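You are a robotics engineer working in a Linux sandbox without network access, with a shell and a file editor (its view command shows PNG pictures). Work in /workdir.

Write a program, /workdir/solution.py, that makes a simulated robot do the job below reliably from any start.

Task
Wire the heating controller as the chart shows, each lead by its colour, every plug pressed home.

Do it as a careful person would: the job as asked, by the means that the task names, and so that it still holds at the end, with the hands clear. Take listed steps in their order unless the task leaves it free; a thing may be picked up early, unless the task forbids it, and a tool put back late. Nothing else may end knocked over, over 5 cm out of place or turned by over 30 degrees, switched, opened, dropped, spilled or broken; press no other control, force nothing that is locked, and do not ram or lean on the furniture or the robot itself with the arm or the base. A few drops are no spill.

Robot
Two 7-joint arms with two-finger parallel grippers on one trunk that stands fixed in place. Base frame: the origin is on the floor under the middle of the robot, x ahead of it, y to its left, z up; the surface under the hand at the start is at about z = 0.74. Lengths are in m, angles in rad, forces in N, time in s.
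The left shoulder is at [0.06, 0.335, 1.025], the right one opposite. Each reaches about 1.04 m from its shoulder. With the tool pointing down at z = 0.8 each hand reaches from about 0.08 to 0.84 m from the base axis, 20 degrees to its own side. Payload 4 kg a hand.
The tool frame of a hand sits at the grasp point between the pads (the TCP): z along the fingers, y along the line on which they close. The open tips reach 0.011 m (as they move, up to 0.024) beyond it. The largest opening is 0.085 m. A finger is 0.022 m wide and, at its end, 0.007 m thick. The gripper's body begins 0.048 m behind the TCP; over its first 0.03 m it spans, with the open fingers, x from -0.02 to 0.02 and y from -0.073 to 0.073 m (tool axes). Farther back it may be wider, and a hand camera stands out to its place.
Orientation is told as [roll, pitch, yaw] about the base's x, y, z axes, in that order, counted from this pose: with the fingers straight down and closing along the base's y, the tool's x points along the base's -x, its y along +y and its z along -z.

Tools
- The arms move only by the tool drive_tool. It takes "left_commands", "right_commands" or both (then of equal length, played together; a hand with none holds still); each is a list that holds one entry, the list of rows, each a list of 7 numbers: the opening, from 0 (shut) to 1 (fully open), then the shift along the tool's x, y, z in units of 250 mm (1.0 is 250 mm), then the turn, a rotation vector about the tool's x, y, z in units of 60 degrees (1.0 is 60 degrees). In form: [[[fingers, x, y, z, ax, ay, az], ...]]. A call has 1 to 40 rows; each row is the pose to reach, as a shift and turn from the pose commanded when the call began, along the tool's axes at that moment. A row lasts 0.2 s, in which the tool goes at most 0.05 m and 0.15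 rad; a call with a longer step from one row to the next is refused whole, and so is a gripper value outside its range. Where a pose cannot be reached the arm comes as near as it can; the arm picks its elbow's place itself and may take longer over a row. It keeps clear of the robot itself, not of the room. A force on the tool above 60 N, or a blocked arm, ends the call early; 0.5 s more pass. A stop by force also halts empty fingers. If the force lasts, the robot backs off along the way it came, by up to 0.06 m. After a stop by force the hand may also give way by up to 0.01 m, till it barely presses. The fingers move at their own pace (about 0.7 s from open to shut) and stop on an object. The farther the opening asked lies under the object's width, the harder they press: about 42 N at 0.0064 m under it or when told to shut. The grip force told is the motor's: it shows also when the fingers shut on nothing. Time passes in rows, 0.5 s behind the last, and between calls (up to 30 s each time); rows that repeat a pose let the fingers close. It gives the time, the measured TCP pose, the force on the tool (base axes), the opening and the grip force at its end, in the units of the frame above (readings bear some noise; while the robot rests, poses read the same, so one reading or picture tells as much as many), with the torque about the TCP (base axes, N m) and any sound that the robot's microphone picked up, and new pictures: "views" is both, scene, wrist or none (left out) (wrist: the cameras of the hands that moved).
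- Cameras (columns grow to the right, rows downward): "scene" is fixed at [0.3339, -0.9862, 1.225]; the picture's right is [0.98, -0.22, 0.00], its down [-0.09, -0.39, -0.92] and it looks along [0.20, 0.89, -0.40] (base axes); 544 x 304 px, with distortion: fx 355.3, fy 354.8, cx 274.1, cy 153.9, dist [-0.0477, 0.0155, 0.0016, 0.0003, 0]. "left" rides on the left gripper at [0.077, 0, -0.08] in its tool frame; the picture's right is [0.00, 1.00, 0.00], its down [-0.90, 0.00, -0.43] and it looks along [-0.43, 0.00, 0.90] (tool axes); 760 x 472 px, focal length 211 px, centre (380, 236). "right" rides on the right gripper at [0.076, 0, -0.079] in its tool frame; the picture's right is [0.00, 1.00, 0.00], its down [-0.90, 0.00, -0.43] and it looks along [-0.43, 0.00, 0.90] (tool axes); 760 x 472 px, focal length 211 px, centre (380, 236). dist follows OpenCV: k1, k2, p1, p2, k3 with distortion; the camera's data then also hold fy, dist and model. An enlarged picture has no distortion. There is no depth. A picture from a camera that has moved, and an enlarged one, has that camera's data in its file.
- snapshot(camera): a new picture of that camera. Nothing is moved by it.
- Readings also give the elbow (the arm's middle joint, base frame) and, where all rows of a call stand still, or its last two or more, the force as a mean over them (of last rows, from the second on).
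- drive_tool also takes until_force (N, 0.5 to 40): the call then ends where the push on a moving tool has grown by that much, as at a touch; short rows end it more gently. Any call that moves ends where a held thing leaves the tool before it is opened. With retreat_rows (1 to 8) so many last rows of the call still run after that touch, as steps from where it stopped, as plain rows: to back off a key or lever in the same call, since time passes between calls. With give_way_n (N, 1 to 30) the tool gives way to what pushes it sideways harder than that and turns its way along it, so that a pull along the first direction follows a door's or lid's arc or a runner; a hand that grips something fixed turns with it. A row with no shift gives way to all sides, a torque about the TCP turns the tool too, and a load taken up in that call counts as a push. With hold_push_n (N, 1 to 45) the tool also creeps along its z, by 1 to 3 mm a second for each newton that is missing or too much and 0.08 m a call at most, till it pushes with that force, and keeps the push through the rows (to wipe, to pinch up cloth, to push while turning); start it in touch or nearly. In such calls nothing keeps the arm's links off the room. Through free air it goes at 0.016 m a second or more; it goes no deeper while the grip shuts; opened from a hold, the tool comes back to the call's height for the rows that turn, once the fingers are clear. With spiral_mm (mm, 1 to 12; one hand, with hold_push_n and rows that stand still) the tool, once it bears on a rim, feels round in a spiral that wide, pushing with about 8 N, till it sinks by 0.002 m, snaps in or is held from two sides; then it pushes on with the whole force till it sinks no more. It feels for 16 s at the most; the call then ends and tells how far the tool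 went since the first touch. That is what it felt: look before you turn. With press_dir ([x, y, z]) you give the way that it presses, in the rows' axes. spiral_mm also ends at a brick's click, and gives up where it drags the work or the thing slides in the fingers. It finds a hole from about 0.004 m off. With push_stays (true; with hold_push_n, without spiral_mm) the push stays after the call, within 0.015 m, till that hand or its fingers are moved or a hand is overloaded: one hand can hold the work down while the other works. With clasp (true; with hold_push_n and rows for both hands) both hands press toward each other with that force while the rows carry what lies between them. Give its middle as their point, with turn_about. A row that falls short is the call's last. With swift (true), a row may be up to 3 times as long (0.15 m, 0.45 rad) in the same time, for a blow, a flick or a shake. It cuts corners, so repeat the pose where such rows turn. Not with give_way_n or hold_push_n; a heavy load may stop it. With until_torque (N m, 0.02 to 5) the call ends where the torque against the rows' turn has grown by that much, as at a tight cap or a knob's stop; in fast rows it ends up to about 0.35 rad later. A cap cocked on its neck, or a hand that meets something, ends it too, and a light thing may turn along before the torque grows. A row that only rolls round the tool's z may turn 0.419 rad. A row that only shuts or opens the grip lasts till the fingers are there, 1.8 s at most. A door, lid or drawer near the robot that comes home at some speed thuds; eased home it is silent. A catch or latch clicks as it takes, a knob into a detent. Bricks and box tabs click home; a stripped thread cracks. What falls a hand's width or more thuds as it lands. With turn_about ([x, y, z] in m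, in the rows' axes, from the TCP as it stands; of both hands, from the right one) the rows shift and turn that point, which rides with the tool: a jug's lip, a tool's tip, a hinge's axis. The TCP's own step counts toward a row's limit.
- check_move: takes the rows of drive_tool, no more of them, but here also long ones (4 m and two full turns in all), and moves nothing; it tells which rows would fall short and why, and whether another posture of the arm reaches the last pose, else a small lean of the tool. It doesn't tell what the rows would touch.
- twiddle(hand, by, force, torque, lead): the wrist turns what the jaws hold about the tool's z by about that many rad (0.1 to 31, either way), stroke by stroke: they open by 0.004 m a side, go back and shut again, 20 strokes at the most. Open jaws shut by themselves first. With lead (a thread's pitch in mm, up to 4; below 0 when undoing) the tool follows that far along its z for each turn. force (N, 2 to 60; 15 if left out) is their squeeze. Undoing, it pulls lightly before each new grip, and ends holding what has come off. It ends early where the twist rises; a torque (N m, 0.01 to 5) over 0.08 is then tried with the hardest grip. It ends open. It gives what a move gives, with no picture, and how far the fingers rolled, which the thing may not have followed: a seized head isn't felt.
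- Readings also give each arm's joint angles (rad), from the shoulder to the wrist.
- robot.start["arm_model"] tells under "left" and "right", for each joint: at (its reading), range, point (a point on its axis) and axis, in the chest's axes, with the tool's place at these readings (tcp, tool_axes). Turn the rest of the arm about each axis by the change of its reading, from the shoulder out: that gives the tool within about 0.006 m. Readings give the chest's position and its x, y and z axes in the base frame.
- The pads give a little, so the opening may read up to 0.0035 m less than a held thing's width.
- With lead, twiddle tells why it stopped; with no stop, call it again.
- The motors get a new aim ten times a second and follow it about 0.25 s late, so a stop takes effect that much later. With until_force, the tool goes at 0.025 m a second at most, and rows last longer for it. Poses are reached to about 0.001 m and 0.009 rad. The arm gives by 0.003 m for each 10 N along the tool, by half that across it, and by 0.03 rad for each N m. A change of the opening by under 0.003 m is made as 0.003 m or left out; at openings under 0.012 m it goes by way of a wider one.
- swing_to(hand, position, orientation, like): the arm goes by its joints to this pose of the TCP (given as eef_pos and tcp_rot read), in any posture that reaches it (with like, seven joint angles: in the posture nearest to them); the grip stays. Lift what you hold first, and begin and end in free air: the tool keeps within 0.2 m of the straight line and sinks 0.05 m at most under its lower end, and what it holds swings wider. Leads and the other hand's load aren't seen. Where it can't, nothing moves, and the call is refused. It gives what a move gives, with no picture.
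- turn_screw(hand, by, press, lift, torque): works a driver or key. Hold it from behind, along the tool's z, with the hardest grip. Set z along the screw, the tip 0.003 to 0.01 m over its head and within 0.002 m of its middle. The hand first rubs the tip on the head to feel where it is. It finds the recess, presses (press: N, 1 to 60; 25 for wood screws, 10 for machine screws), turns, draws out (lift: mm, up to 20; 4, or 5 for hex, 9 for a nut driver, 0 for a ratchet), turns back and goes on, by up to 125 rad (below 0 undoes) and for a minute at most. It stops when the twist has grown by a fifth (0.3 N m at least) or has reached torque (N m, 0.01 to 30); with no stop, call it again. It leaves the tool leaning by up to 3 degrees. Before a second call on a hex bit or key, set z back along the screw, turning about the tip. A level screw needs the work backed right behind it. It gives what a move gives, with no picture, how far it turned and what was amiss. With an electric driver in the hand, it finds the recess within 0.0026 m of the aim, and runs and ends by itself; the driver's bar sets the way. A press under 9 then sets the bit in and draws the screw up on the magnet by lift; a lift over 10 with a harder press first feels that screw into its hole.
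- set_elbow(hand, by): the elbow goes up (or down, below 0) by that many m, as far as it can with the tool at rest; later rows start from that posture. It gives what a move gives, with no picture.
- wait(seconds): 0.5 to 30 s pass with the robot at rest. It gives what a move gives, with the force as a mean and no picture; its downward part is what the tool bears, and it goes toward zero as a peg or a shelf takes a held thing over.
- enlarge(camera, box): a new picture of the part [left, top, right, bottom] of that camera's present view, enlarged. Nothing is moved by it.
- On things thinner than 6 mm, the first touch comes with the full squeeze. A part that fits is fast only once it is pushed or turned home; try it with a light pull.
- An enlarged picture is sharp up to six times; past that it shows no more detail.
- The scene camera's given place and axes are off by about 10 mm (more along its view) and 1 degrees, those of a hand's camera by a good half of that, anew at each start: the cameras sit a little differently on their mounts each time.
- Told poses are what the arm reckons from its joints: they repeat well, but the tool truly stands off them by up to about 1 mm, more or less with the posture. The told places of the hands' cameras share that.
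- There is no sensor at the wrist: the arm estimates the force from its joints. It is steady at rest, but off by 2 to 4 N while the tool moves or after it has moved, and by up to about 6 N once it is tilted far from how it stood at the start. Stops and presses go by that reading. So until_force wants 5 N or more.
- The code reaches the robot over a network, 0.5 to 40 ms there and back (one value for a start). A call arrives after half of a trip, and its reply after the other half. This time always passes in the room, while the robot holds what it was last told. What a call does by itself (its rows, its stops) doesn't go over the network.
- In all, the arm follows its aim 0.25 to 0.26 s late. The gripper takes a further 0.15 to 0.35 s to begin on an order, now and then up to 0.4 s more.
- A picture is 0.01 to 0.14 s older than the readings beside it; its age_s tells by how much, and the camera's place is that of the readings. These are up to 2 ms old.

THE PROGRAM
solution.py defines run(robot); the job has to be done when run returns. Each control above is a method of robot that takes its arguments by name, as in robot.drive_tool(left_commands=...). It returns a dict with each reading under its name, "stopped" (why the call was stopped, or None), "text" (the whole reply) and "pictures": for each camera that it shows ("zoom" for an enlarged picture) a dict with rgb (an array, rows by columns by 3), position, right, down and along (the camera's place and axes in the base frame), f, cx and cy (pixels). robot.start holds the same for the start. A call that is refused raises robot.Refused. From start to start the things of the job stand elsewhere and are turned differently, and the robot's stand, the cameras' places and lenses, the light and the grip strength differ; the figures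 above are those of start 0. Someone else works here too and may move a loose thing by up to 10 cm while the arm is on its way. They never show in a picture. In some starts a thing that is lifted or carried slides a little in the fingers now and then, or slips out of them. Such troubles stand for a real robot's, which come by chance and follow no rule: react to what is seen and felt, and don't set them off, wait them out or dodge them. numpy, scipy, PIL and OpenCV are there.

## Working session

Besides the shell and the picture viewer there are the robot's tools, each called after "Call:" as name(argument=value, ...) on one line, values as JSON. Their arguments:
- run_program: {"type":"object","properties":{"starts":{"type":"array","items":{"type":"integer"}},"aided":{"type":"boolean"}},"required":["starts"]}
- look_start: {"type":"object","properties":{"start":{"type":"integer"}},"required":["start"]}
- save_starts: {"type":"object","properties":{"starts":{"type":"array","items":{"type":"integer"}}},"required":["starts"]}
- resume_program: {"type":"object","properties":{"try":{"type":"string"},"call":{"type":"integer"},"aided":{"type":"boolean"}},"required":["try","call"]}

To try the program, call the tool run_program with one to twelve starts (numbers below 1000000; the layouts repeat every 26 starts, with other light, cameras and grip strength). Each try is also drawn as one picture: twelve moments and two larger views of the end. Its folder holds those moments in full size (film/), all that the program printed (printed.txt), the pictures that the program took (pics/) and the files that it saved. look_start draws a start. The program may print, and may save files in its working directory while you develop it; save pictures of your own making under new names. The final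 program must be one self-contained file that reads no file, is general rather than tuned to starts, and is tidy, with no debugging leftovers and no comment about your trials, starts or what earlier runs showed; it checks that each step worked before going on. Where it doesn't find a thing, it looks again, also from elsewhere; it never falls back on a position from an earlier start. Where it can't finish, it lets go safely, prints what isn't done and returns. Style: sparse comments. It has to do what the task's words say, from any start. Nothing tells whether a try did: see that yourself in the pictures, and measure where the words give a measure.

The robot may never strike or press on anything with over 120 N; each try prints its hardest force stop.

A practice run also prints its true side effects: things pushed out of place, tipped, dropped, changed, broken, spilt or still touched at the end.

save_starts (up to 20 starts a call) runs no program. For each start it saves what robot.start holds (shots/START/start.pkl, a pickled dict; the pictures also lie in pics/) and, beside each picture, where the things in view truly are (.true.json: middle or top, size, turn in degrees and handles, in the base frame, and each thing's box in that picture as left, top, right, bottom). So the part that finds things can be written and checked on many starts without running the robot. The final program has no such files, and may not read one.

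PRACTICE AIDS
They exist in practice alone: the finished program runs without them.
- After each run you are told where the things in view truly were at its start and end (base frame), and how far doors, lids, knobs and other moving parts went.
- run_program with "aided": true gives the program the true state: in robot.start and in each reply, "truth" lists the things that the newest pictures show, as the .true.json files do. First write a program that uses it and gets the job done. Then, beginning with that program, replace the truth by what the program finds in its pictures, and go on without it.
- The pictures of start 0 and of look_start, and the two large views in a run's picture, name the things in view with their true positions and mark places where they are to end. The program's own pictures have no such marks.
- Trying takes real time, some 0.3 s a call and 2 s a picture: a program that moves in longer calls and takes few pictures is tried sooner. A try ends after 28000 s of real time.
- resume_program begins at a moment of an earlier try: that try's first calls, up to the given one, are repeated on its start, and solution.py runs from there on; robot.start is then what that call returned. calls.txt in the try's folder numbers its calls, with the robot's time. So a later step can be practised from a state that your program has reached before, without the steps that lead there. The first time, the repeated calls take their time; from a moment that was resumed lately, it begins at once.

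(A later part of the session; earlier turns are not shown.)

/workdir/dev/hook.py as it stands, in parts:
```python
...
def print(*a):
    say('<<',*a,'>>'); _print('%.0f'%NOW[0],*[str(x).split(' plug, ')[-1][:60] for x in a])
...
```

Call:
run_program(starts=[1040,1067,1094,1121,1148,1175,1202,1229,1256,1283,1310,1337], aided=false)

```text
start 1040: the program ran to its end; ended at 749 s after 537 calls; force stops 0; side effects: none; picture: runs/018_start1040/film.png
truly, at the start (base frame, m): red lead middle [0.4, 0.135, 0.743]; red lead plug middle [0.534, 0.108, 0.747], turned -119.0 degrees; red lead plug middle [0.496, 0.038, 0.747], turned -119.0 degrees; blue lead middle [0.393, 0.259, 0.743]; blue lead plug middle [0.53, 0.264, 0.747], turned -105.0 degrees; blue lead plug middle [0.51, 0.187, 0.747], turned -105.0 degrees; yellow lead middle [0.438, -0.127, 0.743]; yellow lead plug middle [0.521, -0.017, 0.747], turned -54.0 degrees; yellow lead plug middle [0.568, -0.082, 0.747], turned -54.0 degrees; green lead middle [0.477, -0.408, 0.745]; green lead plug middle [0.599, -0.349, 0.747], turned -82.0 degrees; green lead plug middle [0.61, -0.428, 0.747], turned -82.0 degrees; white lead middle [0.49, -0.238, 0.743]; white lead plug middle [0.6, -0.155, 0.747], turned -70.0 degrees; white lead plug middle [0.627, -0.23, 0.747], turned -70.0 degrees; black lead middle [0.356, -0.373, 0.742]
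truly, at the end (base frame, m): red lead middle [0.553, 0.09, 0.758]; red lead plug middle [0.66, 0.242, 0.774], turned -83.0 degrees; red lead plug middle [0.661, -0.065, 0.774], turned -92.0 degrees; blue lead middle [0.619, 0.106, 0.775]; blue lead plug middle [0.658, 0.142, 0.772], turned -97.0 degrees; blue lead plug middle [0.614, -0.112, 0.773], turned -170.0 degrees; yellow lead middle [0.541, -0.083, 0.756]; yellow lead plug middle [0.661, 0.035, 0.774], turned -90.0 degrees; yellow lead plug middle [0.661, -0.201, 0.774], turned -91.0 degrees; green lead middle [0.543, -0.22, 0.753]; green lead plug middle [0.66, -0.098, 0.774], turned -94.0 degrees; green lead plug middle [0.661, -0.335, 0.774], turned -90.0 degrees; white lead middle [0.547, -0.3, 0.755]; white lead plug middle [0.661, -0.167, 0.774], turned -90.0 degrees; white lead plug middle [0.661, -0.44, 0.774], turned -90.0 degrees; black lead middle [0.555, -0.389, 0.757]

blue plug, port 3: no hand can take the plug where it lies
blue plug, port 3: the cord cannot be taken either
blue plug, port 3: no hand can take the plug where it lies
blue plug, port 3: the cord cannot be taken either
blue plug, port 3: no hand can take the plug where it lies
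blue plug, port 3: the cord cannot be taken either
blue plug, port 3: no hand can take the plug where it lies
blue plug, port 3: the cord cannot be taken either
blue plug, port 3: no hand can take the plug where it lies
blue plug, port 3: the cord cannot be taken either
blue plug, port 3: no hand can take the plug where it lies
blue plug, port 3: the cord cannot be taken either
blue plug, port 3: no hand can take the plug where it lies
blue plug, port 3: the cord cannot be taken either
blue plug, port 3: no hand can take the plug where it lies
blue plug, port 3: the cord cannot be taken either
blue plug, port 3: no hand can take the plug where it lies
blue plug, port 3: the cord cannot be taken either
blue plug, port 3: no hand can take the plug where it lies
blue plug, port 3: the cord cannot be taken either
blue plug, port 3: no hand can take the plug where it lies
blue plug, port 3: the cord cannot be taken either
blue plug, port 3: no hand can take the plug where it lies
blue plug, port 3: the cord cannot be taken either
blue plug, port 3: no hand can take the plug where it lies
blue plug, port 3: the cord cannot be taken either
blue plug, port 3: no hand can take the plug where it lies
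blue plug, port 3: the cord cannot be taken either
blue plug, port 3: no hand can take the plug where it lies
blue plug, port 3: the cord cannot be taken either
blue plug, port 3: no hand can take the plug where it lies
blue plug, port 3: the cord cannot be taken either
blue plug, port 3: no hand can take the plug where it lies
blue plug, port 3: the cord cannot be taken either
blue plug, port 3: no hand can take the plug where it lies
blue plug, port 3: the cord cannot be taken either
blue plug, port 3: no hand can take the plug where it lies
blue plug, port 3: the cord cannot be taken either
blue plug, port 3: no hand can take the plug where it lies
blue plug, port 3: the cord cannot be taken either
blue plug, port 3: no hand can take the plug where it lies
blue plug, port 3: the cord cannot be taken either
blue plug, hall valve: the fingers met something beside the socket
blue plug, hall valve: the fingers met something beside the socket
Not done: blue plug to hall valve, blue plug to port 3

start 1067: the program ran to its end; ended at 447 s after 287 calls; force stops 0; side effects: none; picture: runs/018_start1067/film.png
truly, at the start (base frame, m): red lead middle [0.444, 0.168, 0.743]; red lead plug middle [0.576, 0.203, 0.747], turned -91.0 degrees; red lead plug middle [0.575, 0.123, 0.747], turned -93.0 degrees; blue lead middle [0.326, 0.249, 0.739]; blue lead plug middle [0.459, 0.279, 0.747], turned -94.0 degrees; blue lead plug middle [0.453, 0.199, 0.748], turned -94.0 degrees; yellow lead middle [0.469, 0.041, 0.743]; yellow lead plug middle [0.599, -0.002, 0.747], turned -126.0 degrees; yellow lead plug middle [0.552, -0.067, 0.747], turned -126.0 degrees; green lead middle [0.401, -0.323, 0.743]; green lead plug middle [0.532, -0.285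, 0.747], turned -91.0 degrees; green lead plug middle [0.531, -0.365, 0.747], turned -91.0 degrees; white lead middle [0.439, -0.202, 0.743]; white lead plug middle [0.557, -0.133, 0.747], turned -76.0 degrees; white lead plug middle [0.576, -0.21, 0.747], turned -76.0 degrees; black lead middle [0.444, -0.386, 0.744]
truly, at the end (base frame, m): red lead middle [0.555, 0.14, 0.756]; red lead plug middle [0.661, 0.295, 0.774], turned -90.0 degrees; red lead plug middle [0.661, -0.015, 0.774], turned -90.0 degrees; blue lead middle [0.547, 0.055, 0.757]; blue lead plug middle [0.661, 0.19, 0.774], turned -90.0 degrees; blue lead plug middle [0.661, -0.083, 0.774], turned -90.0 degrees; yellow lead middle [0.541, -0.034, 0.754]; yellow lead plug middle [0.661, 0.085, 0.774], turned -90.0 degrees; yellow lead plug middle [0.661, -0.151, 0.774], turned -90.0 degrees; green lead middle [0.547, -0.19, 0.756]; green lead plug middle [0.661, -0.049, 0.774], turned -90.0 degrees; green lead plug middle [0.661, -0.285, 0.774], turned -90.0 degrees; white lead middle [0.548, -0.245, 0.756]; white lead plug middle [0.661, -0.117, 0.774], turned -90.0 degrees; white lead plug middle [0.661, -0.39, 0.774], turned -91.0 degrees; black lead middle [0.555, -0.34, 0.757]
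All twelve plugs are home.

start 1094: the program ran to its end; ended at 514 s after 318 calls; force stops 0; side effects: none; picture: runs/018_start1094/film.png
truly, at the start (base frame, m): red lead middle [0.473, 0.248, 0.743]; red lead plug middle [0.609, 0.267, 0.747], turned -99.0 degrees; red lead plug middle [0.596, 0.188, 0.747], turned -99.0 degrees; blue lead middle [0.402, 0.459, 0.743]; blue lead plug middle [0.529, 0.409, 0.747], turned -128.0 degrees; blue lead plug middle [0.48, 0.346, 0.747], turned -128.0 degrees; yellow lead middle [0.474, 0.059, 0.743]; yellow lead plug middle [0.603, 0.104, 0.747], turned -88.0 degrees; yellow lead plug middle [0.606, 0.024, 0.747], turned -88.0 degrees; green lead middle [0.471, -0.184, 0.743]; green lead plug middle [0.608, -0.178, 0.747], turned -105.0 degrees; green lead plug middle [0.588, -0.256, 0.747], turned -105.0 degrees; white lead middle [0.4, -0.056, 0.743]; white lead plug middle [0.533, -0.02, 0.747], turned -92.0 degrees; white lead plug middle [0.53, -0.1, 0.747], turned -92.0 degrees; black lead middle [0.495, -0.42, 0.743]
truly, at the end (base frame, m): red lead middle [0.556, 0.24, 0.755]; red lead plug middle [0.661, 0.395, 0.774], turned -90.0 degrees; red lead plug middle [0.661, 0.085, 0.774], turned -90.0 degrees; blue lead middle [0.547, 0.154, 0.756]; blue lead plug middle [0.661, 0.29, 0.774], turned -90.0 degrees; blue lead plug middle [0.661, 0.017, 0.774], turned -90.0 degrees; yellow lead middle [0.541, 0.068, 0.756]; yellow lead plug middle [0.661, 0.185, 0.774], turned -90.0 degrees; yellow lead plug middle [0.661, -0.051, 0.774], turned -90.0 degrees; green lead middle [0.541, -0.074, 0.755]; green lead plug middle [0.661, 0.051, 0.774], turned -89.0 degrees; green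 lead plug middle [0.661, -0.185, 0.774], turned -90.0 degrees; white lead middle [0.548, -0.148, 0.754]; white lead plug middle [0.661, -0.017, 0.774], turned -90.0 degrees; white lead plug middle [0.661, -0.29, 0.774], turned -90.0 degrees; black lead middle [0.555, -0.239, 0.756]
yellow plug, tank sensor: the plug is under a cord
black plug, outdoor sensor: no hand can take the plug where it lies
All twelve plugs are home.

start 1121: the program ran to its end; ended at 499 s after 305 calls; force stops 0; side effects: none; picture: runs/018_start1121/film.png
truly, at the start (base frame, m): red lead middle [0.398, -0.022, 0.742]; red lead plug middle [0.517, 0.049, 0.747], turned -77.0 degrees; red lead plug middle [0.534, -0.029, 0.748], turned -78.0 degrees; blue lead middle [0.386, 0.169, 0.741]; blue lead plug middle [0.518, 0.203, 0.747], turned -93.0 degrees; blue lead plug middle [0.515, 0.123, 0.747], turned -93.0 degrees; yellow lead middle [0.452, -0.074, 0.744]; yellow lead plug middle [0.59, -0.085, 0.747], turned -112.0 degrees; yellow lead plug middle [0.557, -0.161, 0.747], turned -111.0 degrees; green lead middle [0.508, -0.335, 0.743]; green lead plug middle [0.618, -0.253, 0.747], turned -70.0 degrees; green lead plug middle [0.645, -0.328, 0.747], turned -70.0 degrees; white lead middle [0.522, -0.148, 0.743]; white lead plug middle [0.657, -0.129, 0.747], turned -99.0 degrees; white lead plug middle [0.645, -0.208, 0.747], turned -99.0 degrees; black lead middle [0.54, -0.53, 0.743]
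truly, at the end (base frame, m): red lead middle [0.607, 0.126, 0.758]; red lead plug middle [0.71, 0.294, 0.774], turned -87.0 degrees; red lead plug middle [0.71, -0.014, 0.774], turned -93.0 degrees; blue lead middle [0.602, 0.072, 0.757]; blue lead plug middle [0.711, 0.19, 0.774], turned -90.0 degrees; blue lead plug middle [0.711, -0.083, 0.774], turned -90.0 degrees; yellow lead middle [0.593, -0.043, 0.755]; yellow lead plug middle [0.711, 0.085, 0.774], turned -90.0 degrees; yellow lead plug middle [0.711, -0.151, 0.774], turned -90.0 degrees; green lead middle [0.591, -0.172, 0.755]; green lead plug middle [0.711, -0.049, 0.774], turned -90.0 degrees; green lead plug middle [0.711, -0.285, 0.774], turned -90.0 degrees; white lead middle [0.597, -0.25, 0.755]; white lead plug middle [0.711, -0.117, 0.774], turned -90.0 degrees; white lead plug middle [0.711, -0.39, 0.774], turned -90.0 degrees; black lead middle [0.605, -0.34, 0.757]
yellow plug, tank sensor: the plug is under a cord
All twelve plugs are home.

start 1148: the program ran to its end; ended at 700 s after 461 calls; force stops 0; side effects: none; picture: runs/018_start1148/film.png
truly, at the start (base frame, m): red lead middle [0.471, 0.121, 0.744]; red lead plug middle [0.606, 0.101, 0.747], turned -116.0 degrees; red lead plug middle [0.57, 0.024, 0.749], turned -119.0 degrees; blue lead middle [0.528, 0.12, 0.745]; blue lead plug middle [0.616, 0.226, 0.747], turned -57.0 degrees; blue lead plug middle [0.659, 0.158, 0.747], turned -60.0 degrees; yellow lead middle [0.546, 0.007, 0.744]; yellow lead plug middle [0.682, 0.023, 0.747], turned -100.0 degrees; yellow lead plug middle [0.668, -0.056, 0.747], turned -100.0 degrees; green lead middle [0.448, -0.362, 0.744]; green lead plug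 middle [0.572, -0.329, 0.747], turned -95.0 degrees; green lead plug middle [0.585, -0.409, 0.747], turned -96.0 degrees; white lead middle [0.482, -0.261, 0.744]; white lead plug middle [0.606, -0.189, 0.747], turned -76.0 degrees; white lead plug middle [0.611, -0.268, 0.747], turned -73.0 degrees; black lead middle [0.47, -0.511, 0.743]
truly, at the end (base frame, m): red lead middle [0.615, 0.068, 0.756]; red lead plug middle [0.711, 0.244, 0.774], turned -88.0 degrees; red lead plug middle [0.711, -0.065, 0.774], turned -90.0 degrees; blue lead middle [0.606, 0.022, 0.756]; blue lead plug middle [0.711, 0.14, 0.774], turned -90.0 degrees; blue lead plug middle [0.711, -0.133, 0.774], turned -91.0 degrees; yellow lead middle [0.595, -0.097, 0.752]; yellow lead plug middle [0.711, 0.035, 0.774], turned -90.0 degrees; yellow lead plug middle [0.71, -0.201, 0.773], turned -90.0 degrees; green lead middle [0.61, -0.245, 0.767]; green lead plug middle [0.711, -0.1, 0.774], turned -89.0 degrees; green lead plug middle [0.71, -0.335, 0.773], turned -90.0 degrees; white lead middle [0.627, -0.281, 0.767]; white lead plug middle [0.711, -0.167, 0.774], turned -90.0 degrees; white lead plug middle [0.711, -0.44, 0.774], turned 89.0 degrees; black lead middle [0.605, -0.39, 0.756]
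blue plug, port 3: no hand can take the plug where it lies
blue plug, port 3: the cord is not where it was seen
white plug, room thermostat: the plug is under a cord
white plug, room thermostat: the cord is not where it was seen
white plug, room thermostat: the plug is under a cord
white plug, room thermostat: the cord is not where it was seen
blue plug, port 3: no hand can take the plug where it lies
blue plug, port 3: the fingers met something beside the cord
white plug, room thermostat: the plug is under a cord
blue plug, port 3: no hand can take the plug where it lies
blue plug, port 3: no hand can take the plug where it lies
blue plug, port 3: no hand can take the plug where it lies
blue plug, port 3: the fingers met something beside the cord
blue plug, port 3: no hand can take the plug where it lies
blue plug, port 3: the fingers met something beside the cord
blue plug, port 3: no hand can take the plug where it lies
blue plug, port 3: the fingers met something beside the cord
blue plug, port 3: no hand can take the plug where it lies
blue plug, port 3: the plug is under a cord
All twelve plugs are home.

start 1175: the program ran to its end; ended at 696 s after 471 calls; force stops 0; side effects: none; picture: runs/018_start1175/film.png
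truly, at the start (base frame, m): red lead middle [0.325, 0.167, 0.743]; red lead plug middle [0.437, 0.214, 0.747], turned -92.0 degrees; red lead plug middle [0.471, 0.136, 0.747], turned -98.0 degrees; blue lead middle [0.299, 0.295, 0.742]; blue lead plug middle [0.442, 0.334, 0.747], turned -87.0 degrees; blue lead plug middle [0.417, 0.259, 0.747], turned -85.0 degrees; yellow lead middle [0.401, 0.043, 0.743]; yellow lead plug middle [0.537, 0.028, 0.747], turned -113.0 degrees; yellow lead plug middle [0.506, -0.045, 0.747], turned -113.0 degrees; green lead middle [0.314, -0.12, 0.743]; green lead plug middle [0.451, -0.118, 0.747], turned -106.0 degrees; green lead plug middle [0.429, -0.195, 0.747], turned -106.0 degrees; white lead middle [0.393, -0.131, 0.743]; white lead plug middle [0.526, -0.116, 0.747], turned -96.0 degrees; white lead plug middle [0.517, -0.195, 0.747], turned -96.0 degrees; black lead middle [0.443, -0.396, 0.743]
truly, at the end (base frame, m): red lead middle [0.507, 0.18, 0.756]; red lead plug middle [0.611, 0.345, 0.774], turned -89.0 degrees; red lead plug middle [0.61, 0.036, 0.774], turned -93.0 degrees; blue lead middle [0.503, 0.124, 0.758]; blue lead plug middle [0.611, 0.24, 0.774], turned -90.0 degrees; blue lead plug middle [0.611, -0.033, 0.774], turned -90.0 degrees; yellow lead middle [0.492, 0.011, 0.755]; yellow lead plug middle [0.611, 0.135, 0.774], turned -90.0 degrees; yellow lead plug middle [0.611, -0.101, 0.774], turned -90.0 degrees; green lead middle [0.495, -0.132, 0.754]; green lead plug middle [0.61, 0.001, 0.773], turned -90.0 degrees; green lead plug middle [0.611, -0.235, 0.774], turned -90.0 degrees; white lead middle [0.504, -0.183, 0.754]; white lead plug middle [0.611, -0.067, 0.774], turned -90.0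 degrees; white lead plug middle [0.611, -0.34, 0.774], turned -90.0 degrees; black lead middle [0.505, -0.29, 0.756]
yellow plug, port 5: the plug is under a cord
blue plug, hall valve: the plug is under a cord
blue plug, port 3: the plug slipped out of the fingers
blue plug, port 3: the plug is under a cord
blue plug, port 3: the fingers met something beside the cord
blue plug, port 3: the plug is under a cord
All twelve plugs are home.

start 1202: the program ran to its end; ended at 547 s after 344 calls; force stops 0; side effects: none; picture: runs/018_start1202/film.png
truly, at the start (base frame, m): red lead middle [0.53, 0.283, 0.743]; red lead plug middle [0.653, 0.343, 0.747], turned -81.0 degrees; red lead plug middle [0.665, 0.263, 0.747], turned -81.0 degrees; blue lead middle [0.421, 0.47, 0.743]; blue lead plug middle [0.558, 0.465, 0.747], turned -109.0 degrees; blue lead plug middle [0.532, 0.389, 0.747], turned -109.0 degrees; yellow lead middle [0.476, 0.173, 0.743]; yellow lead plug middle [0.611, 0.148, 0.747], turned -117.0 degrees; yellow lead plug middle [0.574, 0.077, 0.747], turned -117.0 degrees; green lead middle [0.491, -0.071, 0.743]; green lead plug middle [0.618, -0.124, 0.747], turned -129.0 degrees; green lead plug middle [0.567, -0.186, 0.747], turned -129.0 degrees; white lead middle [0.511, 0.047, 0.743]; white lead plug middle [0.65, 0.018, 0.747], turned -126.0 degrees; white lead plug middle [0.602, -0.046, 0.747], turned -126.0 degrees; black lead middle [0.42, -0.278, 0.743]
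truly, at the end (base frame, m): red lead middle [0.645, 0.247, 0.767]; red lead plug middle [0.711, 0.445, 0.774], turned -89.0 degrees; red lead plug middle [0.71, 0.135, 0.774], turned -90.0 degrees; blue lead middle [0.597, 0.204, 0.761]; blue lead plug middle [0.711, 0.34, 0.774], turned -90.0 degrees; blue lead plug middle [0.71, 0.067, 0.775], turned -92.0 degrees; yellow lead middle [0.591, 0.118, 0.755]; yellow lead plug middle [0.711, 0.235, 0.774], turned -90.0 degrees; yellow lead plug middle [0.711, -0.001, 0.774], turned -91.0 degrees; green lead middle [0.597, -0.039, 0.757]; green lead plug middle [0.711, 0.101, 0.774], turned -90.0 degrees; green lead plug middle [0.711, -0.135, 0.774], turned -90.0 degrees; white lead middle [0.599, -0.092, 0.757]; white lead plug middle [0.711, 0.033, 0.774], turned -90.0 degrees; white lead plug middle [0.711, -0.24, 0.774], turned -91.0 degrees; black lead middle [0.605, -0.19, 0.757]
green plug, port 2: the plug is under a cord
All twelve plugs are home.

start 1229: the program ran to its end; ended at 517 s after 317 calls; force stops 0; side effects: none; picture: runs/018_start1229/film.png
truly, at the start (base frame, m): red lead middle [0.325, 0.006, 0.743]; red lead plug middle [0.457, 0.044, 0.747], turned -92.0 degrees; red lead plug middle [0.456, -0.037, 0.747], turned -91.0 degrees; blue lead middle [0.358, 0.237, 0.743]; blue lead plug middle [0.492, 0.211, 0.747], turned -118.0 degrees; blue lead plug middle [0.455, 0.14, 0.747], turned -118.0 degrees; yellow lead middle [0.418, 0.043, 0.743]; yellow lead plug middle [0.553, 0.062, 0.747], turned -98.0 degrees; yellow lead plug middle [0.541, -0.017, 0.747], turned -98.0 degrees; green lead middle [0.337, -0.144, 0.744]; green lead plug middle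 [0.467, -0.187, 0.748], turned -127.0 degrees; green lead plug middle [0.42, -0.253, 0.747], turned -125.0 degrees; white lead middle [0.452, -0.103, 0.743]; white lead plug middle [0.585, -0.069, 0.747], turned -92.0 degrees; white lead plug middle [0.582, -0.149, 0.747], turned -92.0 degrees; black lead middle [0.311, -0.412, 0.742]
truly, at the end (base frame, m): red lead middle [0.507, 0.132, 0.755]; red lead plug middle [0.611, 0.295, 0.774], turned -90.0 degrees; red lead plug middle [0.611, -0.015, 0.774], turned -90.0 degrees; blue lead middle [0.505, 0.07, 0.757]; blue lead plug middle [0.611, 0.19, 0.774], turned -90.0 degrees; blue lead plug middle [0.611, -0.083, 0.774], turned -90.0 degrees; yellow lead middle [0.491, -0.032, 0.755]; yellow lead plug middle [0.611, 0.085, 0.774], turned -90.0 degrees; yellow lead plug middle [0.611, -0.151, 0.774], turned -90.0 degrees; green lead middle [0.492, -0.168, 0.756]; green lead plug middle [0.611, -0.049, 0.774], turned -90.0 degrees; green lead plug middle [0.611, -0.285, 0.774], turned -90.0 degrees; white lead middle [0.497, -0.252, 0.755]; white lead plug middle [0.611, -0.117, 0.774], turned -90.0 degrees; white lead plug middle [0.611, -0.39, 0.774], turned -90.0 degrees; black lead middle [0.505, -0.34, 0.759]
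green plug, port 2: the plug is under a cord
All twelve plugs are home.

start 1256: the program ran to its end; ended at 554 s after 358 calls; force stops 0; side effects: none; picture: runs/018_start1256/film.png
truly, at the start (base frame, m): red lead middle [0.448, 0.202, 0.745]; red lead plug middle [0.588, 0.251, 0.747], turned -84.0 degrees; red lead plug middle [0.569, 0.166, 0.747], turned -81.0 degrees; blue lead middle [0.532, 0.27, 0.743]; blue lead plug middle [0.672, 0.297, 0.747], turned -95.0 degrees; blue lead plug middle [0.653, 0.217, 0.747], turned -91.0 degrees; yellow lead middle [0.457, 0.111, 0.744]; yellow lead plug middle [0.58, 0.114, 0.748], turned -109.0 degrees; yellow lead plug middle [0.587, 0.039, 0.747], turned -107.0 degrees; green lead middle [0.512, -0.244, 0.743]; green lead plug middle [0.646, -0.212, 0.747], turned -93.0 degrees; green lead plug middle [0.641, -0.292, 0.747], turned -93.0 degrees; white lead middle [0.503, -0.075, 0.743]; white lead plug middle [0.64, -0.081, 0.747], turned -109.0 degrees; white lead plug middle [0.613, -0.157, 0.747], turned -109.0 degrees; black lead middle [0.511, -0.396, 0.743]
truly, at the end (base frame, m): red lead middle [0.608, 0.228, 0.759]; red lead plug middle [0.711, 0.395, 0.774], turned -89.0 degrees; red lead plug middle [0.711, 0.085, 0.774], turned -90.0 degrees; blue lead middle [0.603, 0.172, 0.757]; blue lead plug middle [0.711, 0.29, 0.774], turned -90.0 degrees; blue lead plug middle [0.711, 0.017, 0.774], turned -90.0 degrees; yellow lead middle [0.591, 0.066, 0.755]; yellow lead plug middle [0.711, 0.185, 0.774], turned -90.0 degrees; yellow lead plug middle [0.711, -0.051, 0.774], turned -91.0 degrees; green lead middle [0.594, -0.061, 0.756]; green lead plug middle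 [0.711, 0.051, 0.774], turned -90.0 degrees; green lead plug middle [0.711, -0.185, 0.774], turned -90.0 degrees; white lead middle [0.597, -0.151, 0.755]; white lead plug middle [0.711, -0.017, 0.774], turned -89.0 degrees; white lead plug middle [0.711, -0.29, 0.774], turned -91.0 degrees; black lead middle [0.605, -0.24, 0.756]
yellow plug, tank sensor: it could be taken by its front only, and was laid in the open
green plug, port 2: the plug is under a cord
green plug, port 2: the plug is under a cord
green plug, port 2: the plug is under a cord
All twelve plugs are home.

start 1283: the program ran to its end; ended at 713 s after 466 calls; force stops 0; side effects: none; picture: runs/018_start1283/film.png
truly, at the start (base frame, m): red lead middle [0.401, 0.23, 0.744]; red lead plug middle [0.534, 0.246, 0.747], turned -99.0 degrees; red lead plug middle [0.524, 0.167, 0.747], turned -100.0 degrees; blue lead middle [0.38, 0.317, 0.744]; blue lead plug middle [0.499, 0.403, 0.747], turned -70.0 degrees; blue lead plug middle [0.51, 0.314, 0.748], turned -67.0 degrees; yellow lead middle [0.456, 0.025, 0.744]; yellow lead plug middle [0.572, 0.101, 0.747], turned -73.0 degrees; yellow lead plug middle [0.591, 0.026, 0.747], turned -74.0 degrees; green lead middle [0.372, -0.073, 0.743]; green lead plug middle [0.51, -0.073, 0.747], turned -108.0 degrees; green lead plug middle [0.486, -0.149, 0.747], turned -107.0 degrees; white lead middle [0.481, -0.054, 0.744]; white lead plug middle [0.617, -0.077, 0.747], turned -112.0 degrees; white lead plug middle [0.58, -0.147, 0.747], turned -117.0 degrees; black lead middle [0.485, -0.323, 0.743]
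truly, at the end (base frame, m): red lead middle [0.612, 0.216, 0.768]; red lead plug middle [0.66, 0.394, 0.774], turned -86.0 degrees; red lead plug middle [0.66, 0.085, 0.773], turned -90.0 degrees; blue lead middle [0.62, 0.152, 0.773]; blue lead plug middle [0.66, 0.289, 0.774], turned -87.0 degrees; blue lead plug middle [0.66, 0.019, 0.773], turned -97.0 degrees; yellow lead middle [0.563, 0.041, 0.756]; yellow lead plug middle [0.661, 0.185, 0.774], turned -89.0 degrees; yellow lead plug middle [0.661, -0.051, 0.774], turned -91.0 degrees; green lead middle [0.547, -0.09, 0.753]; green lead plug middle [0.66, 0.051, 0.773], turned -90.0 degrees; green lead plug middle [0.661, -0.185, 0.774], turned -90.0 degrees; white lead middle [0.57, -0.117, 0.756]; white lead plug middle [0.661, -0.017, 0.774], turned -90.0 degrees; white lead plug middle [0.661, -0.289, 0.774], turned -92.0 degrees; black lead middle [0.555, -0.24, 0.756]
yellow plug, tank sensor: the plug is under a cord
red plug, heating pump: it could be taken by its front only, and was laid in the open
red plug, heating pump: no hand can take the plug where it lies
red plug, heating pump: the fingers met something beside the cord
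red plug, heating pump: no hand can take the plug where it lies
red plug, heating pump: the fingers met something beside the cord
red plug, heating pump: no hand can take the plug where it lies
red plug, heating pump: the fingers met something beside the cord
red plug, heating pump: no hand can take the plug where it lies
red plug, heating pump: the fingers met something beside the cord
red plug, heating pump: no hand can take the plug where it lies
red plug, heating pump: the fingers met something beside the cord
red plug, heating pump: no hand can take the plug where it lies
red plug, heating pump: the fingers met something beside the cord
red plug, heating pump: no hand can take the plug where it lies
red plug, heating pump: no hand can take the plug where it lies
red plug, heating pump: the cord is not where it was seen
red plug, heating pump: no hand can take the plug where it lies
red plug, heating pump: the fingers met something beside the cord
red plug, heating pump: no hand can take the plug where it lies
red plug, heating pump: the cord is not where it was seen
red plug, heating pump: no hand can take the plug where it lies
red plug, heating pump: the fingers met something beside the cord
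All twelve plugs are home.

start 1310: the program ran to its end; ended at 465 s after 287 calls; force stops 0; side effects: none; picture: runs/018_start1310/film.png
truly, at the start (base frame, m): red lead middle [0.375, 0.123, 0.743]; red lead plug middle [0.512, 0.128, 0.747], turned -105.0 degrees; red lead plug middle [0.492, 0.051, 0.747], turned -105.0 degrees; blue lead middle [0.368, 0.285, 0.743]; blue lead plug middle [0.498, 0.329, 0.747], turned -88.0 degrees; blue lead plug middle [0.501, 0.249, 0.747], turned -88.0 degrees; yellow lead middle [0.461, -0.026, 0.743]; yellow lead plug middle [0.593, 0.011, 0.747], turned -91.0 degrees; yellow lead plug middle [0.592, -0.069, 0.747], turned -91.0 degrees; green lead middle [0.439, -0.297, 0.744]; green lead plug middle [0.575, -0.305, 0.747], turned -111.0 degrees; green lead plug middle [0.548, -0.381, 0.747], turned -110.0 degrees; white lead middle [0.494, -0.269, 0.743]; white lead plug middle [0.581, -0.16, 0.747], turned -60.0 degrees; white lead plug middle [0.624, -0.229, 0.747], turned -60.0 degrees; black lead middle [0.461, -0.422, 0.743]
truly, at the end (base frame, m): red lead middle [0.555, 0.139, 0.757]; red lead plug middle [0.661, 0.295, 0.775], turned -90.0 degrees; red lead plug middle [0.661, -0.015, 0.774], turned -90.0 degrees; blue lead middle [0.593, 0.03, 0.767]; blue lead plug middle [0.661, 0.19, 0.774], turned -89.0 degrees; blue lead plug middle [0.661, -0.083, 0.774], turned -90.0 degrees; yellow lead middle [0.541, -0.035, 0.755]; yellow lead plug middle [0.661, 0.085, 0.774], turned -89.0 degrees; yellow lead plug middle [0.661, -0.151, 0.774], turned -90.0 degrees; green lead middle [0.541, -0.175, 0.756]; green lead plug middle [0.661, -0.049, 0.774], turned -90.0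 degrees; green lead plug middle [0.661, -0.285, 0.774], turned -90.0 degrees; white lead middle [0.547, -0.25, 0.755]; white lead plug middle [0.661, -0.117, 0.774], turned -90.0 degrees; white lead plug middle [0.66, -0.39, 0.774], turned -90.0 degrees; black lead middle [0.555, -0.339, 0.757]
All twelve plugs are home.

start 1337: the program ran to its end; ended at 508 s after 323 calls; force stops 0; side effects: none; picture: runs/018_start1337/film.png
truly, at the start (base frame, m): red lead middle [0.513, 0.126, 0.743]; red lead plug middle [0.647, 0.155, 0.747], turned -95.0 degrees; red lead plug middle [0.64, 0.076, 0.747], turned -95.0 degrees; blue lead middle [0.508, 0.28, 0.743]; blue lead plug middle [0.593, 0.387, 0.747], turned -55.0 degrees; blue lead plug middle [0.639, 0.322, 0.747], turned -55.0 degrees; yellow lead middle [0.495, 0.089, 0.744]; yellow lead plug middle [0.629, 0.12, 0.747], turned -94.0 degrees; yellow lead plug middle [0.623, 0.04, 0.747], turned -95.0 degrees; green lead middle [0.459, -0.253, 0.745]; green lead plug middle [0.566, -0.166, 0.747], turned -70.0 degrees; green lead plug middle [0.595, -0.241, 0.748], turned -66.0 degrees; white lead middle [0.508, -0.153, 0.743]; white lead plug middle [0.626, -0.078, 0.747], turned -74.0 degrees; white lead plug middle [0.642, -0.157, 0.747], turned -70.0 degrees; black lead middle [0.536, -0.35, 0.744]
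truly, at the end (base frame, m): red lead middle [0.606, 0.237, 0.755]; red lead plug middle [0.711, 0.395, 0.774], turned -90.0 degrees; red lead plug middle [0.711, 0.085, 0.774], turned -90.0 degrees; blue lead middle [0.598, 0.158, 0.755]; blue lead plug middle [0.711, 0.29, 0.774], turned -90.0 degrees; blue lead plug middle [0.711, 0.017, 0.774], turned -90.0 degrees; yellow lead middle [0.591, 0.065, 0.756]; yellow lead plug middle [0.711, 0.185, 0.774], turned -90.0 degrees; yellow lead plug middle [0.711, -0.051, 0.774], turned -90.0 degrees; green lead middle [0.607, -0.065, 0.756]; green lead plug middle [0.711, 0.051, 0.774], turned -90.0 degrees; green lead plug middle [0.711, -0.185, 0.774], turned -92.0 degrees; white lead middle [0.597, -0.154, 0.755]; white lead plug middle [0.711, -0.017, 0.774], turned -89.0 degrees; white lead plug middle [0.711, -0.29, 0.774], turned -90.0 degrees; black lead middle [0.61, -0.232, 0.755]
black plug, port 6: the plug is under a cord
black plug, port 6: the plug is under a cord
All twelve plugs are home.
```

```bash
cd /workdir && ls runs/018_start1040 runs/018_start1040/film && ls runs/018_start1040/pics | wc -l && ls runs/018_start1040/pics | head -20 && cat runs/018_start1040/printed.txt | head -3
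```

```text
runs/018_start1040:
calls.txt
film
film.png
pics
printed.txt
solution.py

runs/018_start1040/film:
00_0s.png
01_37s.png
02_78s.png
03_101s.png
04_128s.png
05_166s.png
06_237s.png
07_297s.png
08_372s.png
09_467s.png
10_644s.png
11_749s.png
392
000_left.json
000_left.png
000_right.json
000_right.png
000_scene.json
000_scene.png
007_zoom.json
007_zoom.png
008_zoom.json
008_zoom.png
009_zoom.json
009_zoom.png
010_zoom.json
010_zoom.png
012_zoom.json
012_zoom.png
013_zoom.json
013_zoom.png
016_zoom.json
016_zoom.png
black plug, outdoor sensor: the fingers met something beside the plug
black plug, port 6: the plug is under a cord
red plug, port 1: the plug is under a cord
```

View /workdir/runs/018_start1040/film.png

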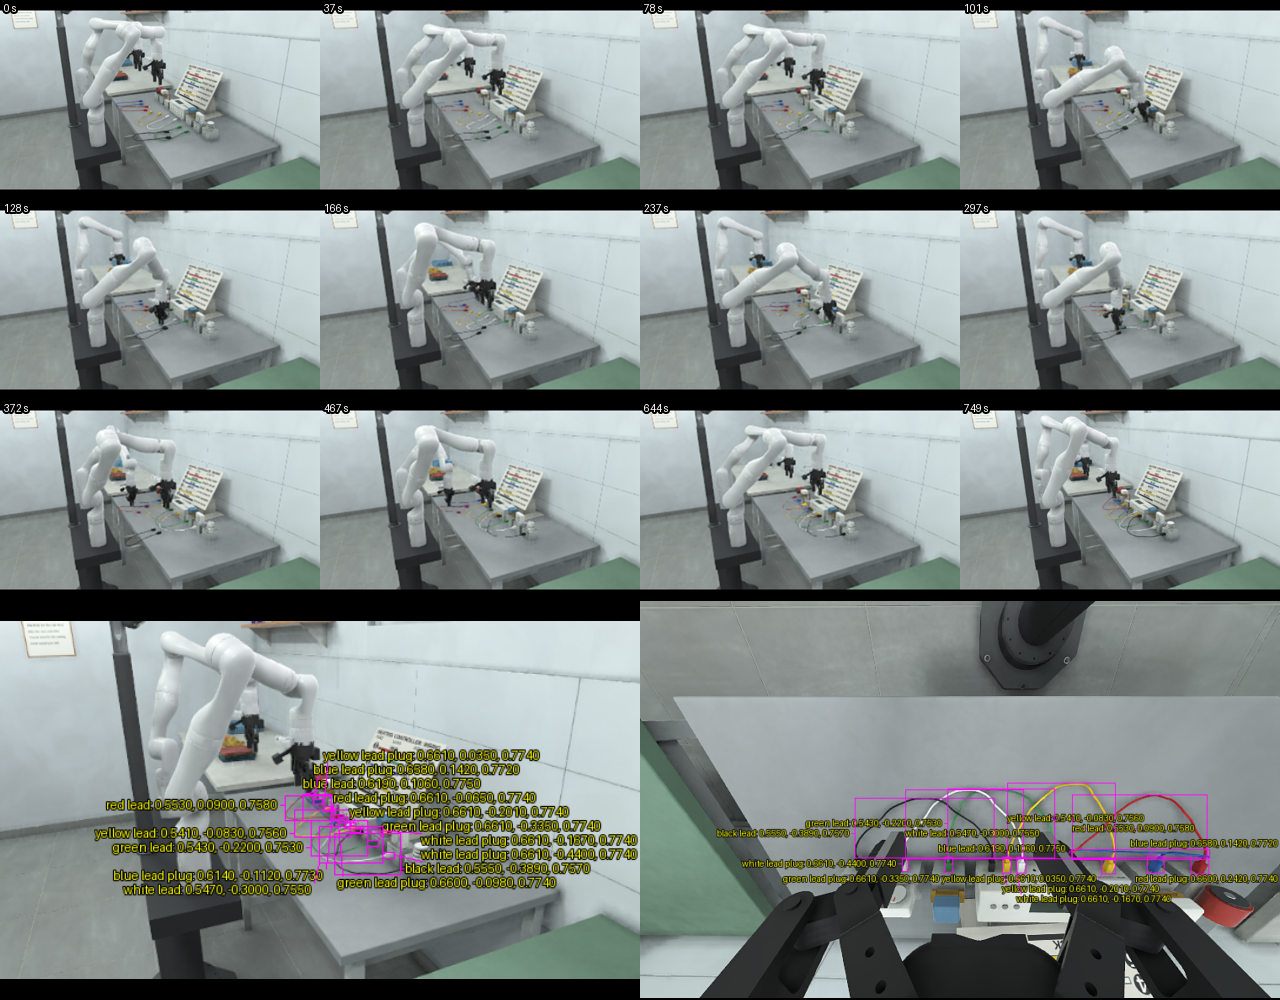

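```bash
cd /workdir && cat runs/018_start1040/printed.txt | head -14; cat runs/018_start1040/pics/010_zoom.json | head -c 600; echo; python - <<'E'
import json,glob,re
calls={int(l.split()[0]):l.split() for l in open('/workdir/runs/018_start1040/calls.txt') if l[0].isdigit()}
out=[]
for f in sorted(glob.glob('/workdir/runs/018_start1040/pics/*_zoom.json')):
    n=int(f.split('/')[-1][:3]); d=json.load(open(f))
    out.append((n,calls.get(n,[0,0])[1],round(d['f']) if 'f' in d else list(d)))
print(out[:130])
E
```

```text
black plug, outdoor sensor: the fingers met something beside the plug
black plug, port 6: the plug is under a cord
red plug, port 1: the plug is under a cord
red plug, heating pump: another plug lies against it
blue plug, hall valve: the fingers met something beside the socket
blue plug, port 3: no hand can take the plug where it lies
blue plug, port 3: the cord cannot be taken either
blue plug, port 3: no hand can take the plug where it lies
blue plug, port 3: the cord cannot be taken either
blue plug, port 3: no hand can take the plug where it lies
blue plug, port 3: the cord cannot be taken either
blue plug, port 3: no hand can take the plug where it lies
blue plug, port 3: the cord cannot be taken either
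blue plug, port 3: no hand can take the plug where it lies
{"position": [0.3912, -0.1497, 0.9726], "right": [-0.001, 1.0, 0.0023], "down": [0.5008, -0.0015, 0.8656], "along": [0.8655, 0.0021, -0.5008], "f": 421.3, "cx": 76.0, "cy": 312.0, "age_s": 0.023}
[(7, '26.2', 421), (8, '26.2', 421), (9, '28.3', 421), (10, '28.3', 421), (12, '30.6', 379), (13, '30.6', 379), (16, '33.3', 379), (17, '33.3', 379), (19, '35.1', 379), (20, '35.2', 379), (22, '37.2', 379), (23, '38.3', 379), (26, '43.0', 368), (27, '45.0', 368), (31, '62.3', 947), (40, '73.1', 1258), (52, '95.3', 368), (53, '96.8', 368), (57, '101.0', 947), (67, '116.4', 1258), (79, '137.4', 368), (80, '138.7', 368), (84, '144.2', 947), (92, '158.2', 947), (103, '178.2', 368), (104, '180.1', 368), (108, '185.9', 947), (117, '202.3', 1258), (128, '215.5', 368), (129, '218.6', 368), (133, '225.2', 947), (141, '243.5', 1258), (152, '258.7', 368), (153, '261.2', 368), (156, '266.5', 947), (165, '277.4', 1258), (176, '292.0', 368), (177, '292.0', 368), (180, '297.3', 947), (188, '312.2', 1258), (199, '334.5', 368), (200, '336.2', 368), (203, '340.0', 947), (208, '346.4', 947), (218, '363.1', 368), (219, '364.4', 368), (223, '373.2', 947), (230, '383.5', 1258), (241, '407.8', 368), (242, '409.1', 368), (245, '414.6', 947), (251, '421.9', 947), (261, '444.7', 368), (262, '445.8', 368), (265, '449.5', 947), (273, '458.7', 1258), (283, '477.9', 368), (284, '480.2', 368), (288, '485.1', 947), (295, '506.2', 1258), (306, '520.1', 368), (307, '520.6', 368), (310, '524.8', 947), (315, '542.3', 947), (325, '553.8', 368), (326, '556.9', 368), (329, '557.8', 947), (337, '580.6', 1258), (348, '593.2', 368), (349, '593.5', 368), (352, '596.3', 947), (359, '597.6', 1258), (370, '617.8', 368), (371, '619.1', 368), (374, '623.1', 947), (382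, '629.5', 1258), (392, '635.7', 1258), (393, '636.1', 1258), (394, '637.7', 1258), (395, '637.7', 1258), (397, '639.8', 1258), (398, '639.8', 1258), (399, '640.1', 1258), (400, '641.9', 1258), (401, '641.9', 1258), (402, '642.2', 1258), (403, '643.9', 1258), (404, '643.9', 1258), (419, '654.6', 368), (420, '655.1', 368), (422, '656.8', 368), (423, '657.1', 368), (425, '658.9', 368), (426, '659.3', 368), (428, '661.0', 368), (429, '661.4', 368), (431, '663.1', 368), (432, '663.5', 368), (434, '665.2', 368), (435, '665.6', 368), (437, '667.3', 368), (438, '667.7', 368), (440, '669.4', 368), (441, '669.8', 368), (443, '671.5', 368), (444, '671.8', 368), (446, '673.6', 368), (447, '673.9', 368), (450, '676.0', 368), (451, '677.7', 368), (453, '678.0', 368), (454, '679.7', 368), (456, '680.1', 368), (457, '681.8', 368), (459, '682.2', 368), (460, '683.8', 368), (462, '684.2', 368), (463, '685.8', 368), (465, '686.2', 368), (466, '687.9', 368), (468, '688.2', 368), (469, '690.0', 368), (471, '690.3', 368), (472, '692.0', 368), (474, '692.4', 368), (475, '694.1', 368), (477, '694.5', 368), (478, '696.2', 368), (480, '696.6', 368), (481, '699.2', 368)]
```

```bash
cd /workdir && cat > tmp/mp.py <<'E'
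import sys,cv2,numpy as np,glob
run=sys.argv[1]; ids=[int(a) for a in sys.argv[2].split(',')]; cols=int(sys.argv[3]) if len(sys.argv)>3 else 3
w=1500//cols
ims=[]
for n in ids:
    im=cv2.imread(f'/workdir/runs/{run}/pics/{n:03d}_zoom.png'); im=cv2.resize(im,(w,int(w*472/760)),interpolation=cv2.INTER_AREA)
    cv2.putText(im,str(n),(5,20),0,0.7,(0,255,255),2); ims.append(im)
while len(ims)%cols: ims.append(ims[0]*0)
cv2.imwrite('/workdir/tmp/a.png',np.vstack([np.hstack(ims[i:i+cols]) for i in range(0,len(ims),cols)]))
E
python tmp/mp.py 018_start1040 241,261,283,306,325,348,370,419,420 3
```

```text
(no output)
```

View /workdir/tmp/a.png

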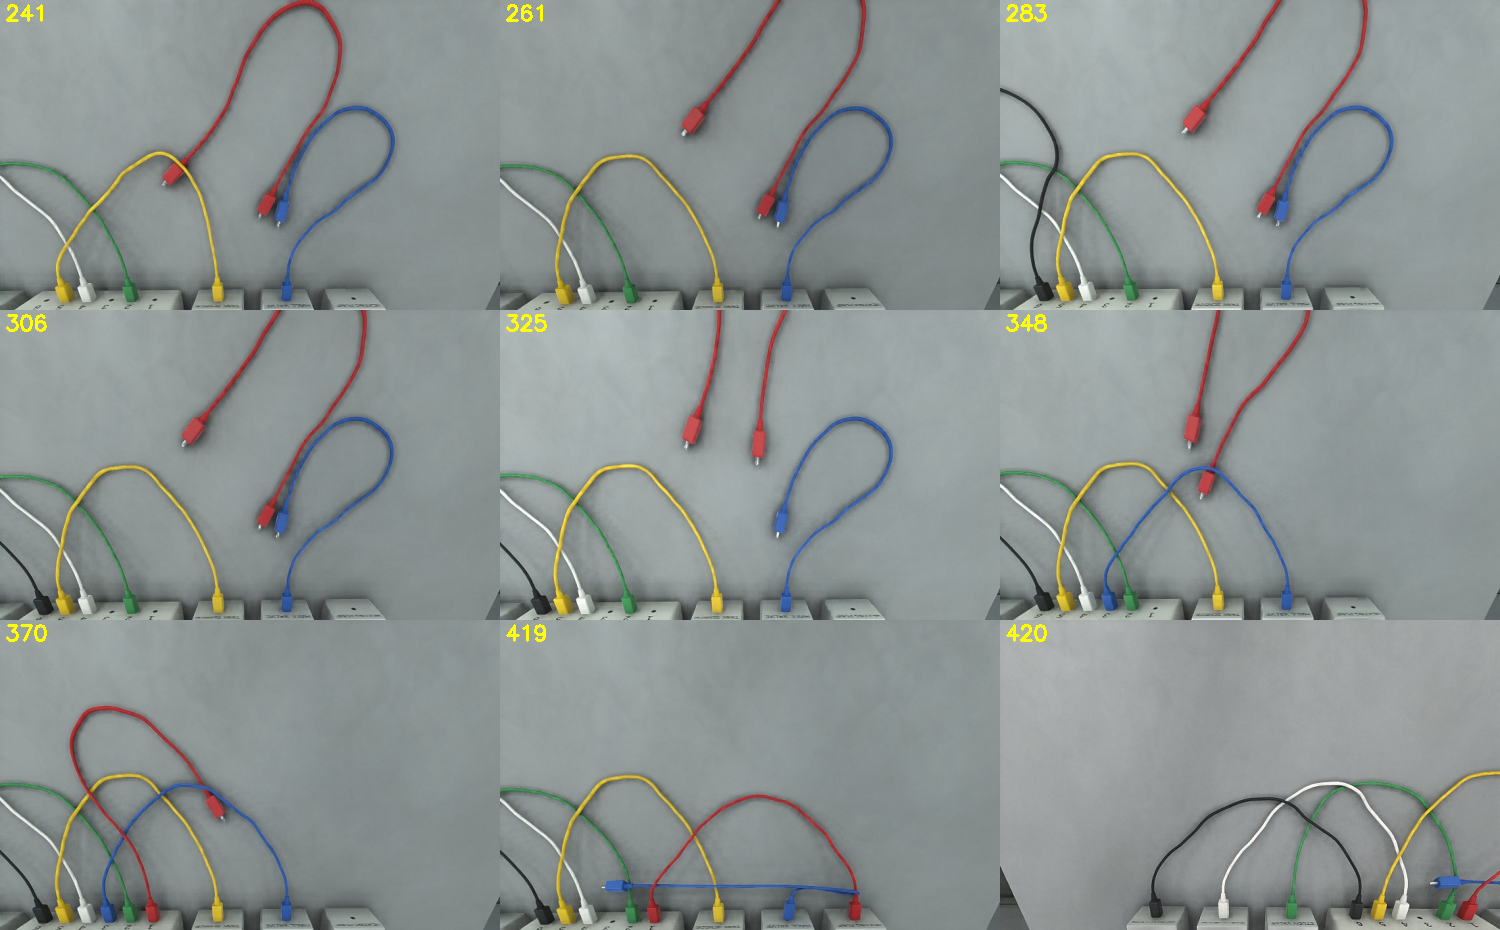

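```bash
cd /workdir && cat > tmp/ovs.py <<'E'
# overview pairs of a final-build run: RUN [first last] ; stitched left/right crops
import sys,cv2,numpy as np,glob,json
run=sys.argv[1]
calls={int(l.split()[0]):l.split() for l in open(f'/workdir/runs/{run}/calls.txt') if l[0].isdigit()}
ov=[]
for f in sorted(glob.glob(f'/workdir/runs/{run}/pics/*_zoom.json')):
    n=int(f.split('/')[-1].split('_')[0]); d=json.load(open(f))
    if d['along'][2]<-0.85 and d['position'][2]>1.08 and 340<d['f']<400: ov.append((n,d['position'][1]))
ov.sort()
pairs=[(a,b) for (a,ya),(b,yb) in zip(ov,ov[1:]) if b==a+1 and ya>yb and ya-yb>0.4 and ya-yb<0.55]
print([(i,a,calls[a][1]) for i,(a,b) in enumerate(pairs)])
if len(sys.argv)>2:
    ims=[]
    for i in map(int,sys.argv[2].split(',')):
        a,b=pairs[i]
        L,R=[cv2.imread(f'/workdir/runs/{run}/pics/{n:03d}_zoom.png') for n in (a,b)]
        im=np.hstack([R[:,60:660],L[:,100:700]]); im=cv2.resize(im,None,fx=0.625,fy=0.625,interpolation=cv2.INTER_AREA)
        cv2.putText(im,f'{i} t={calls[a][1]}',(5,20),0,0.6,(0,255,255),2); ims.append(im)
    while len(ims)%2: ims.append(ims[0]*0)
    cv2.imwrite('/workdir/tmp/a.png',np.vstack([np.hstack(ims[i:i+2]) for i in range(0,len(ims),2)]))
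E
python tmp/ovs.py 018_start1148; python tmp/ovs.py 018_start1283 6,7,8,9,10,11,12,14,18,23
```

```text
[(0, 26, '45.0'), (1, 52, '92.3'), (2, 79, '134.9'), (3, 104, '175.4'), (4, 129, '213.4'), (5, 153, '247.9'), (6, 176, '285.2'), (7, 185, '297.8'), (8, 208, '337.1'), (9, 232, '375.3'), (10, 246, '392.4'), (11, 269, '427.1'), (12, 283, '458.0'), (13, 293, '470.2'), (14, 313, '497.1'), (15, 335, '538.6'), (16, 349, '557.5'), (17, 363, '572.7'), (18, 385, '607.6'), (19, 395, '620.9'), (20, 406, '639.8'), (21, 416, '662.2'), (22, 430, '675.8'), (23, 449, '695.4')]
[(0, 26, '43.2'), (1, 52, '82.5'), (2, 75, '126.7'), (3, 101, '164.9'), (4, 125, '204.5'), (5, 150, '244.8'), (6, 174, '282.1'), (7, 197, '324.1'), (8, 220, '361.4'), (9, 242, '392.5'), (10, 265, '431.7'), (11, 283, '468.2'), (12, 306, '499.3'), (13, 328, '529.2'), (14, 339, '543.4'), (15, 349, '557.8'), (16, 360, '581.7'), (17, 370, '590.4'), (18, 381, '604.1'), (19, 391, '616.1'), (20, 405, '638.6'), (21, 413, '662.6'), (22, 424, '672.5'), (23, 432, '676.9'), (24, 442, '691.2')]
```

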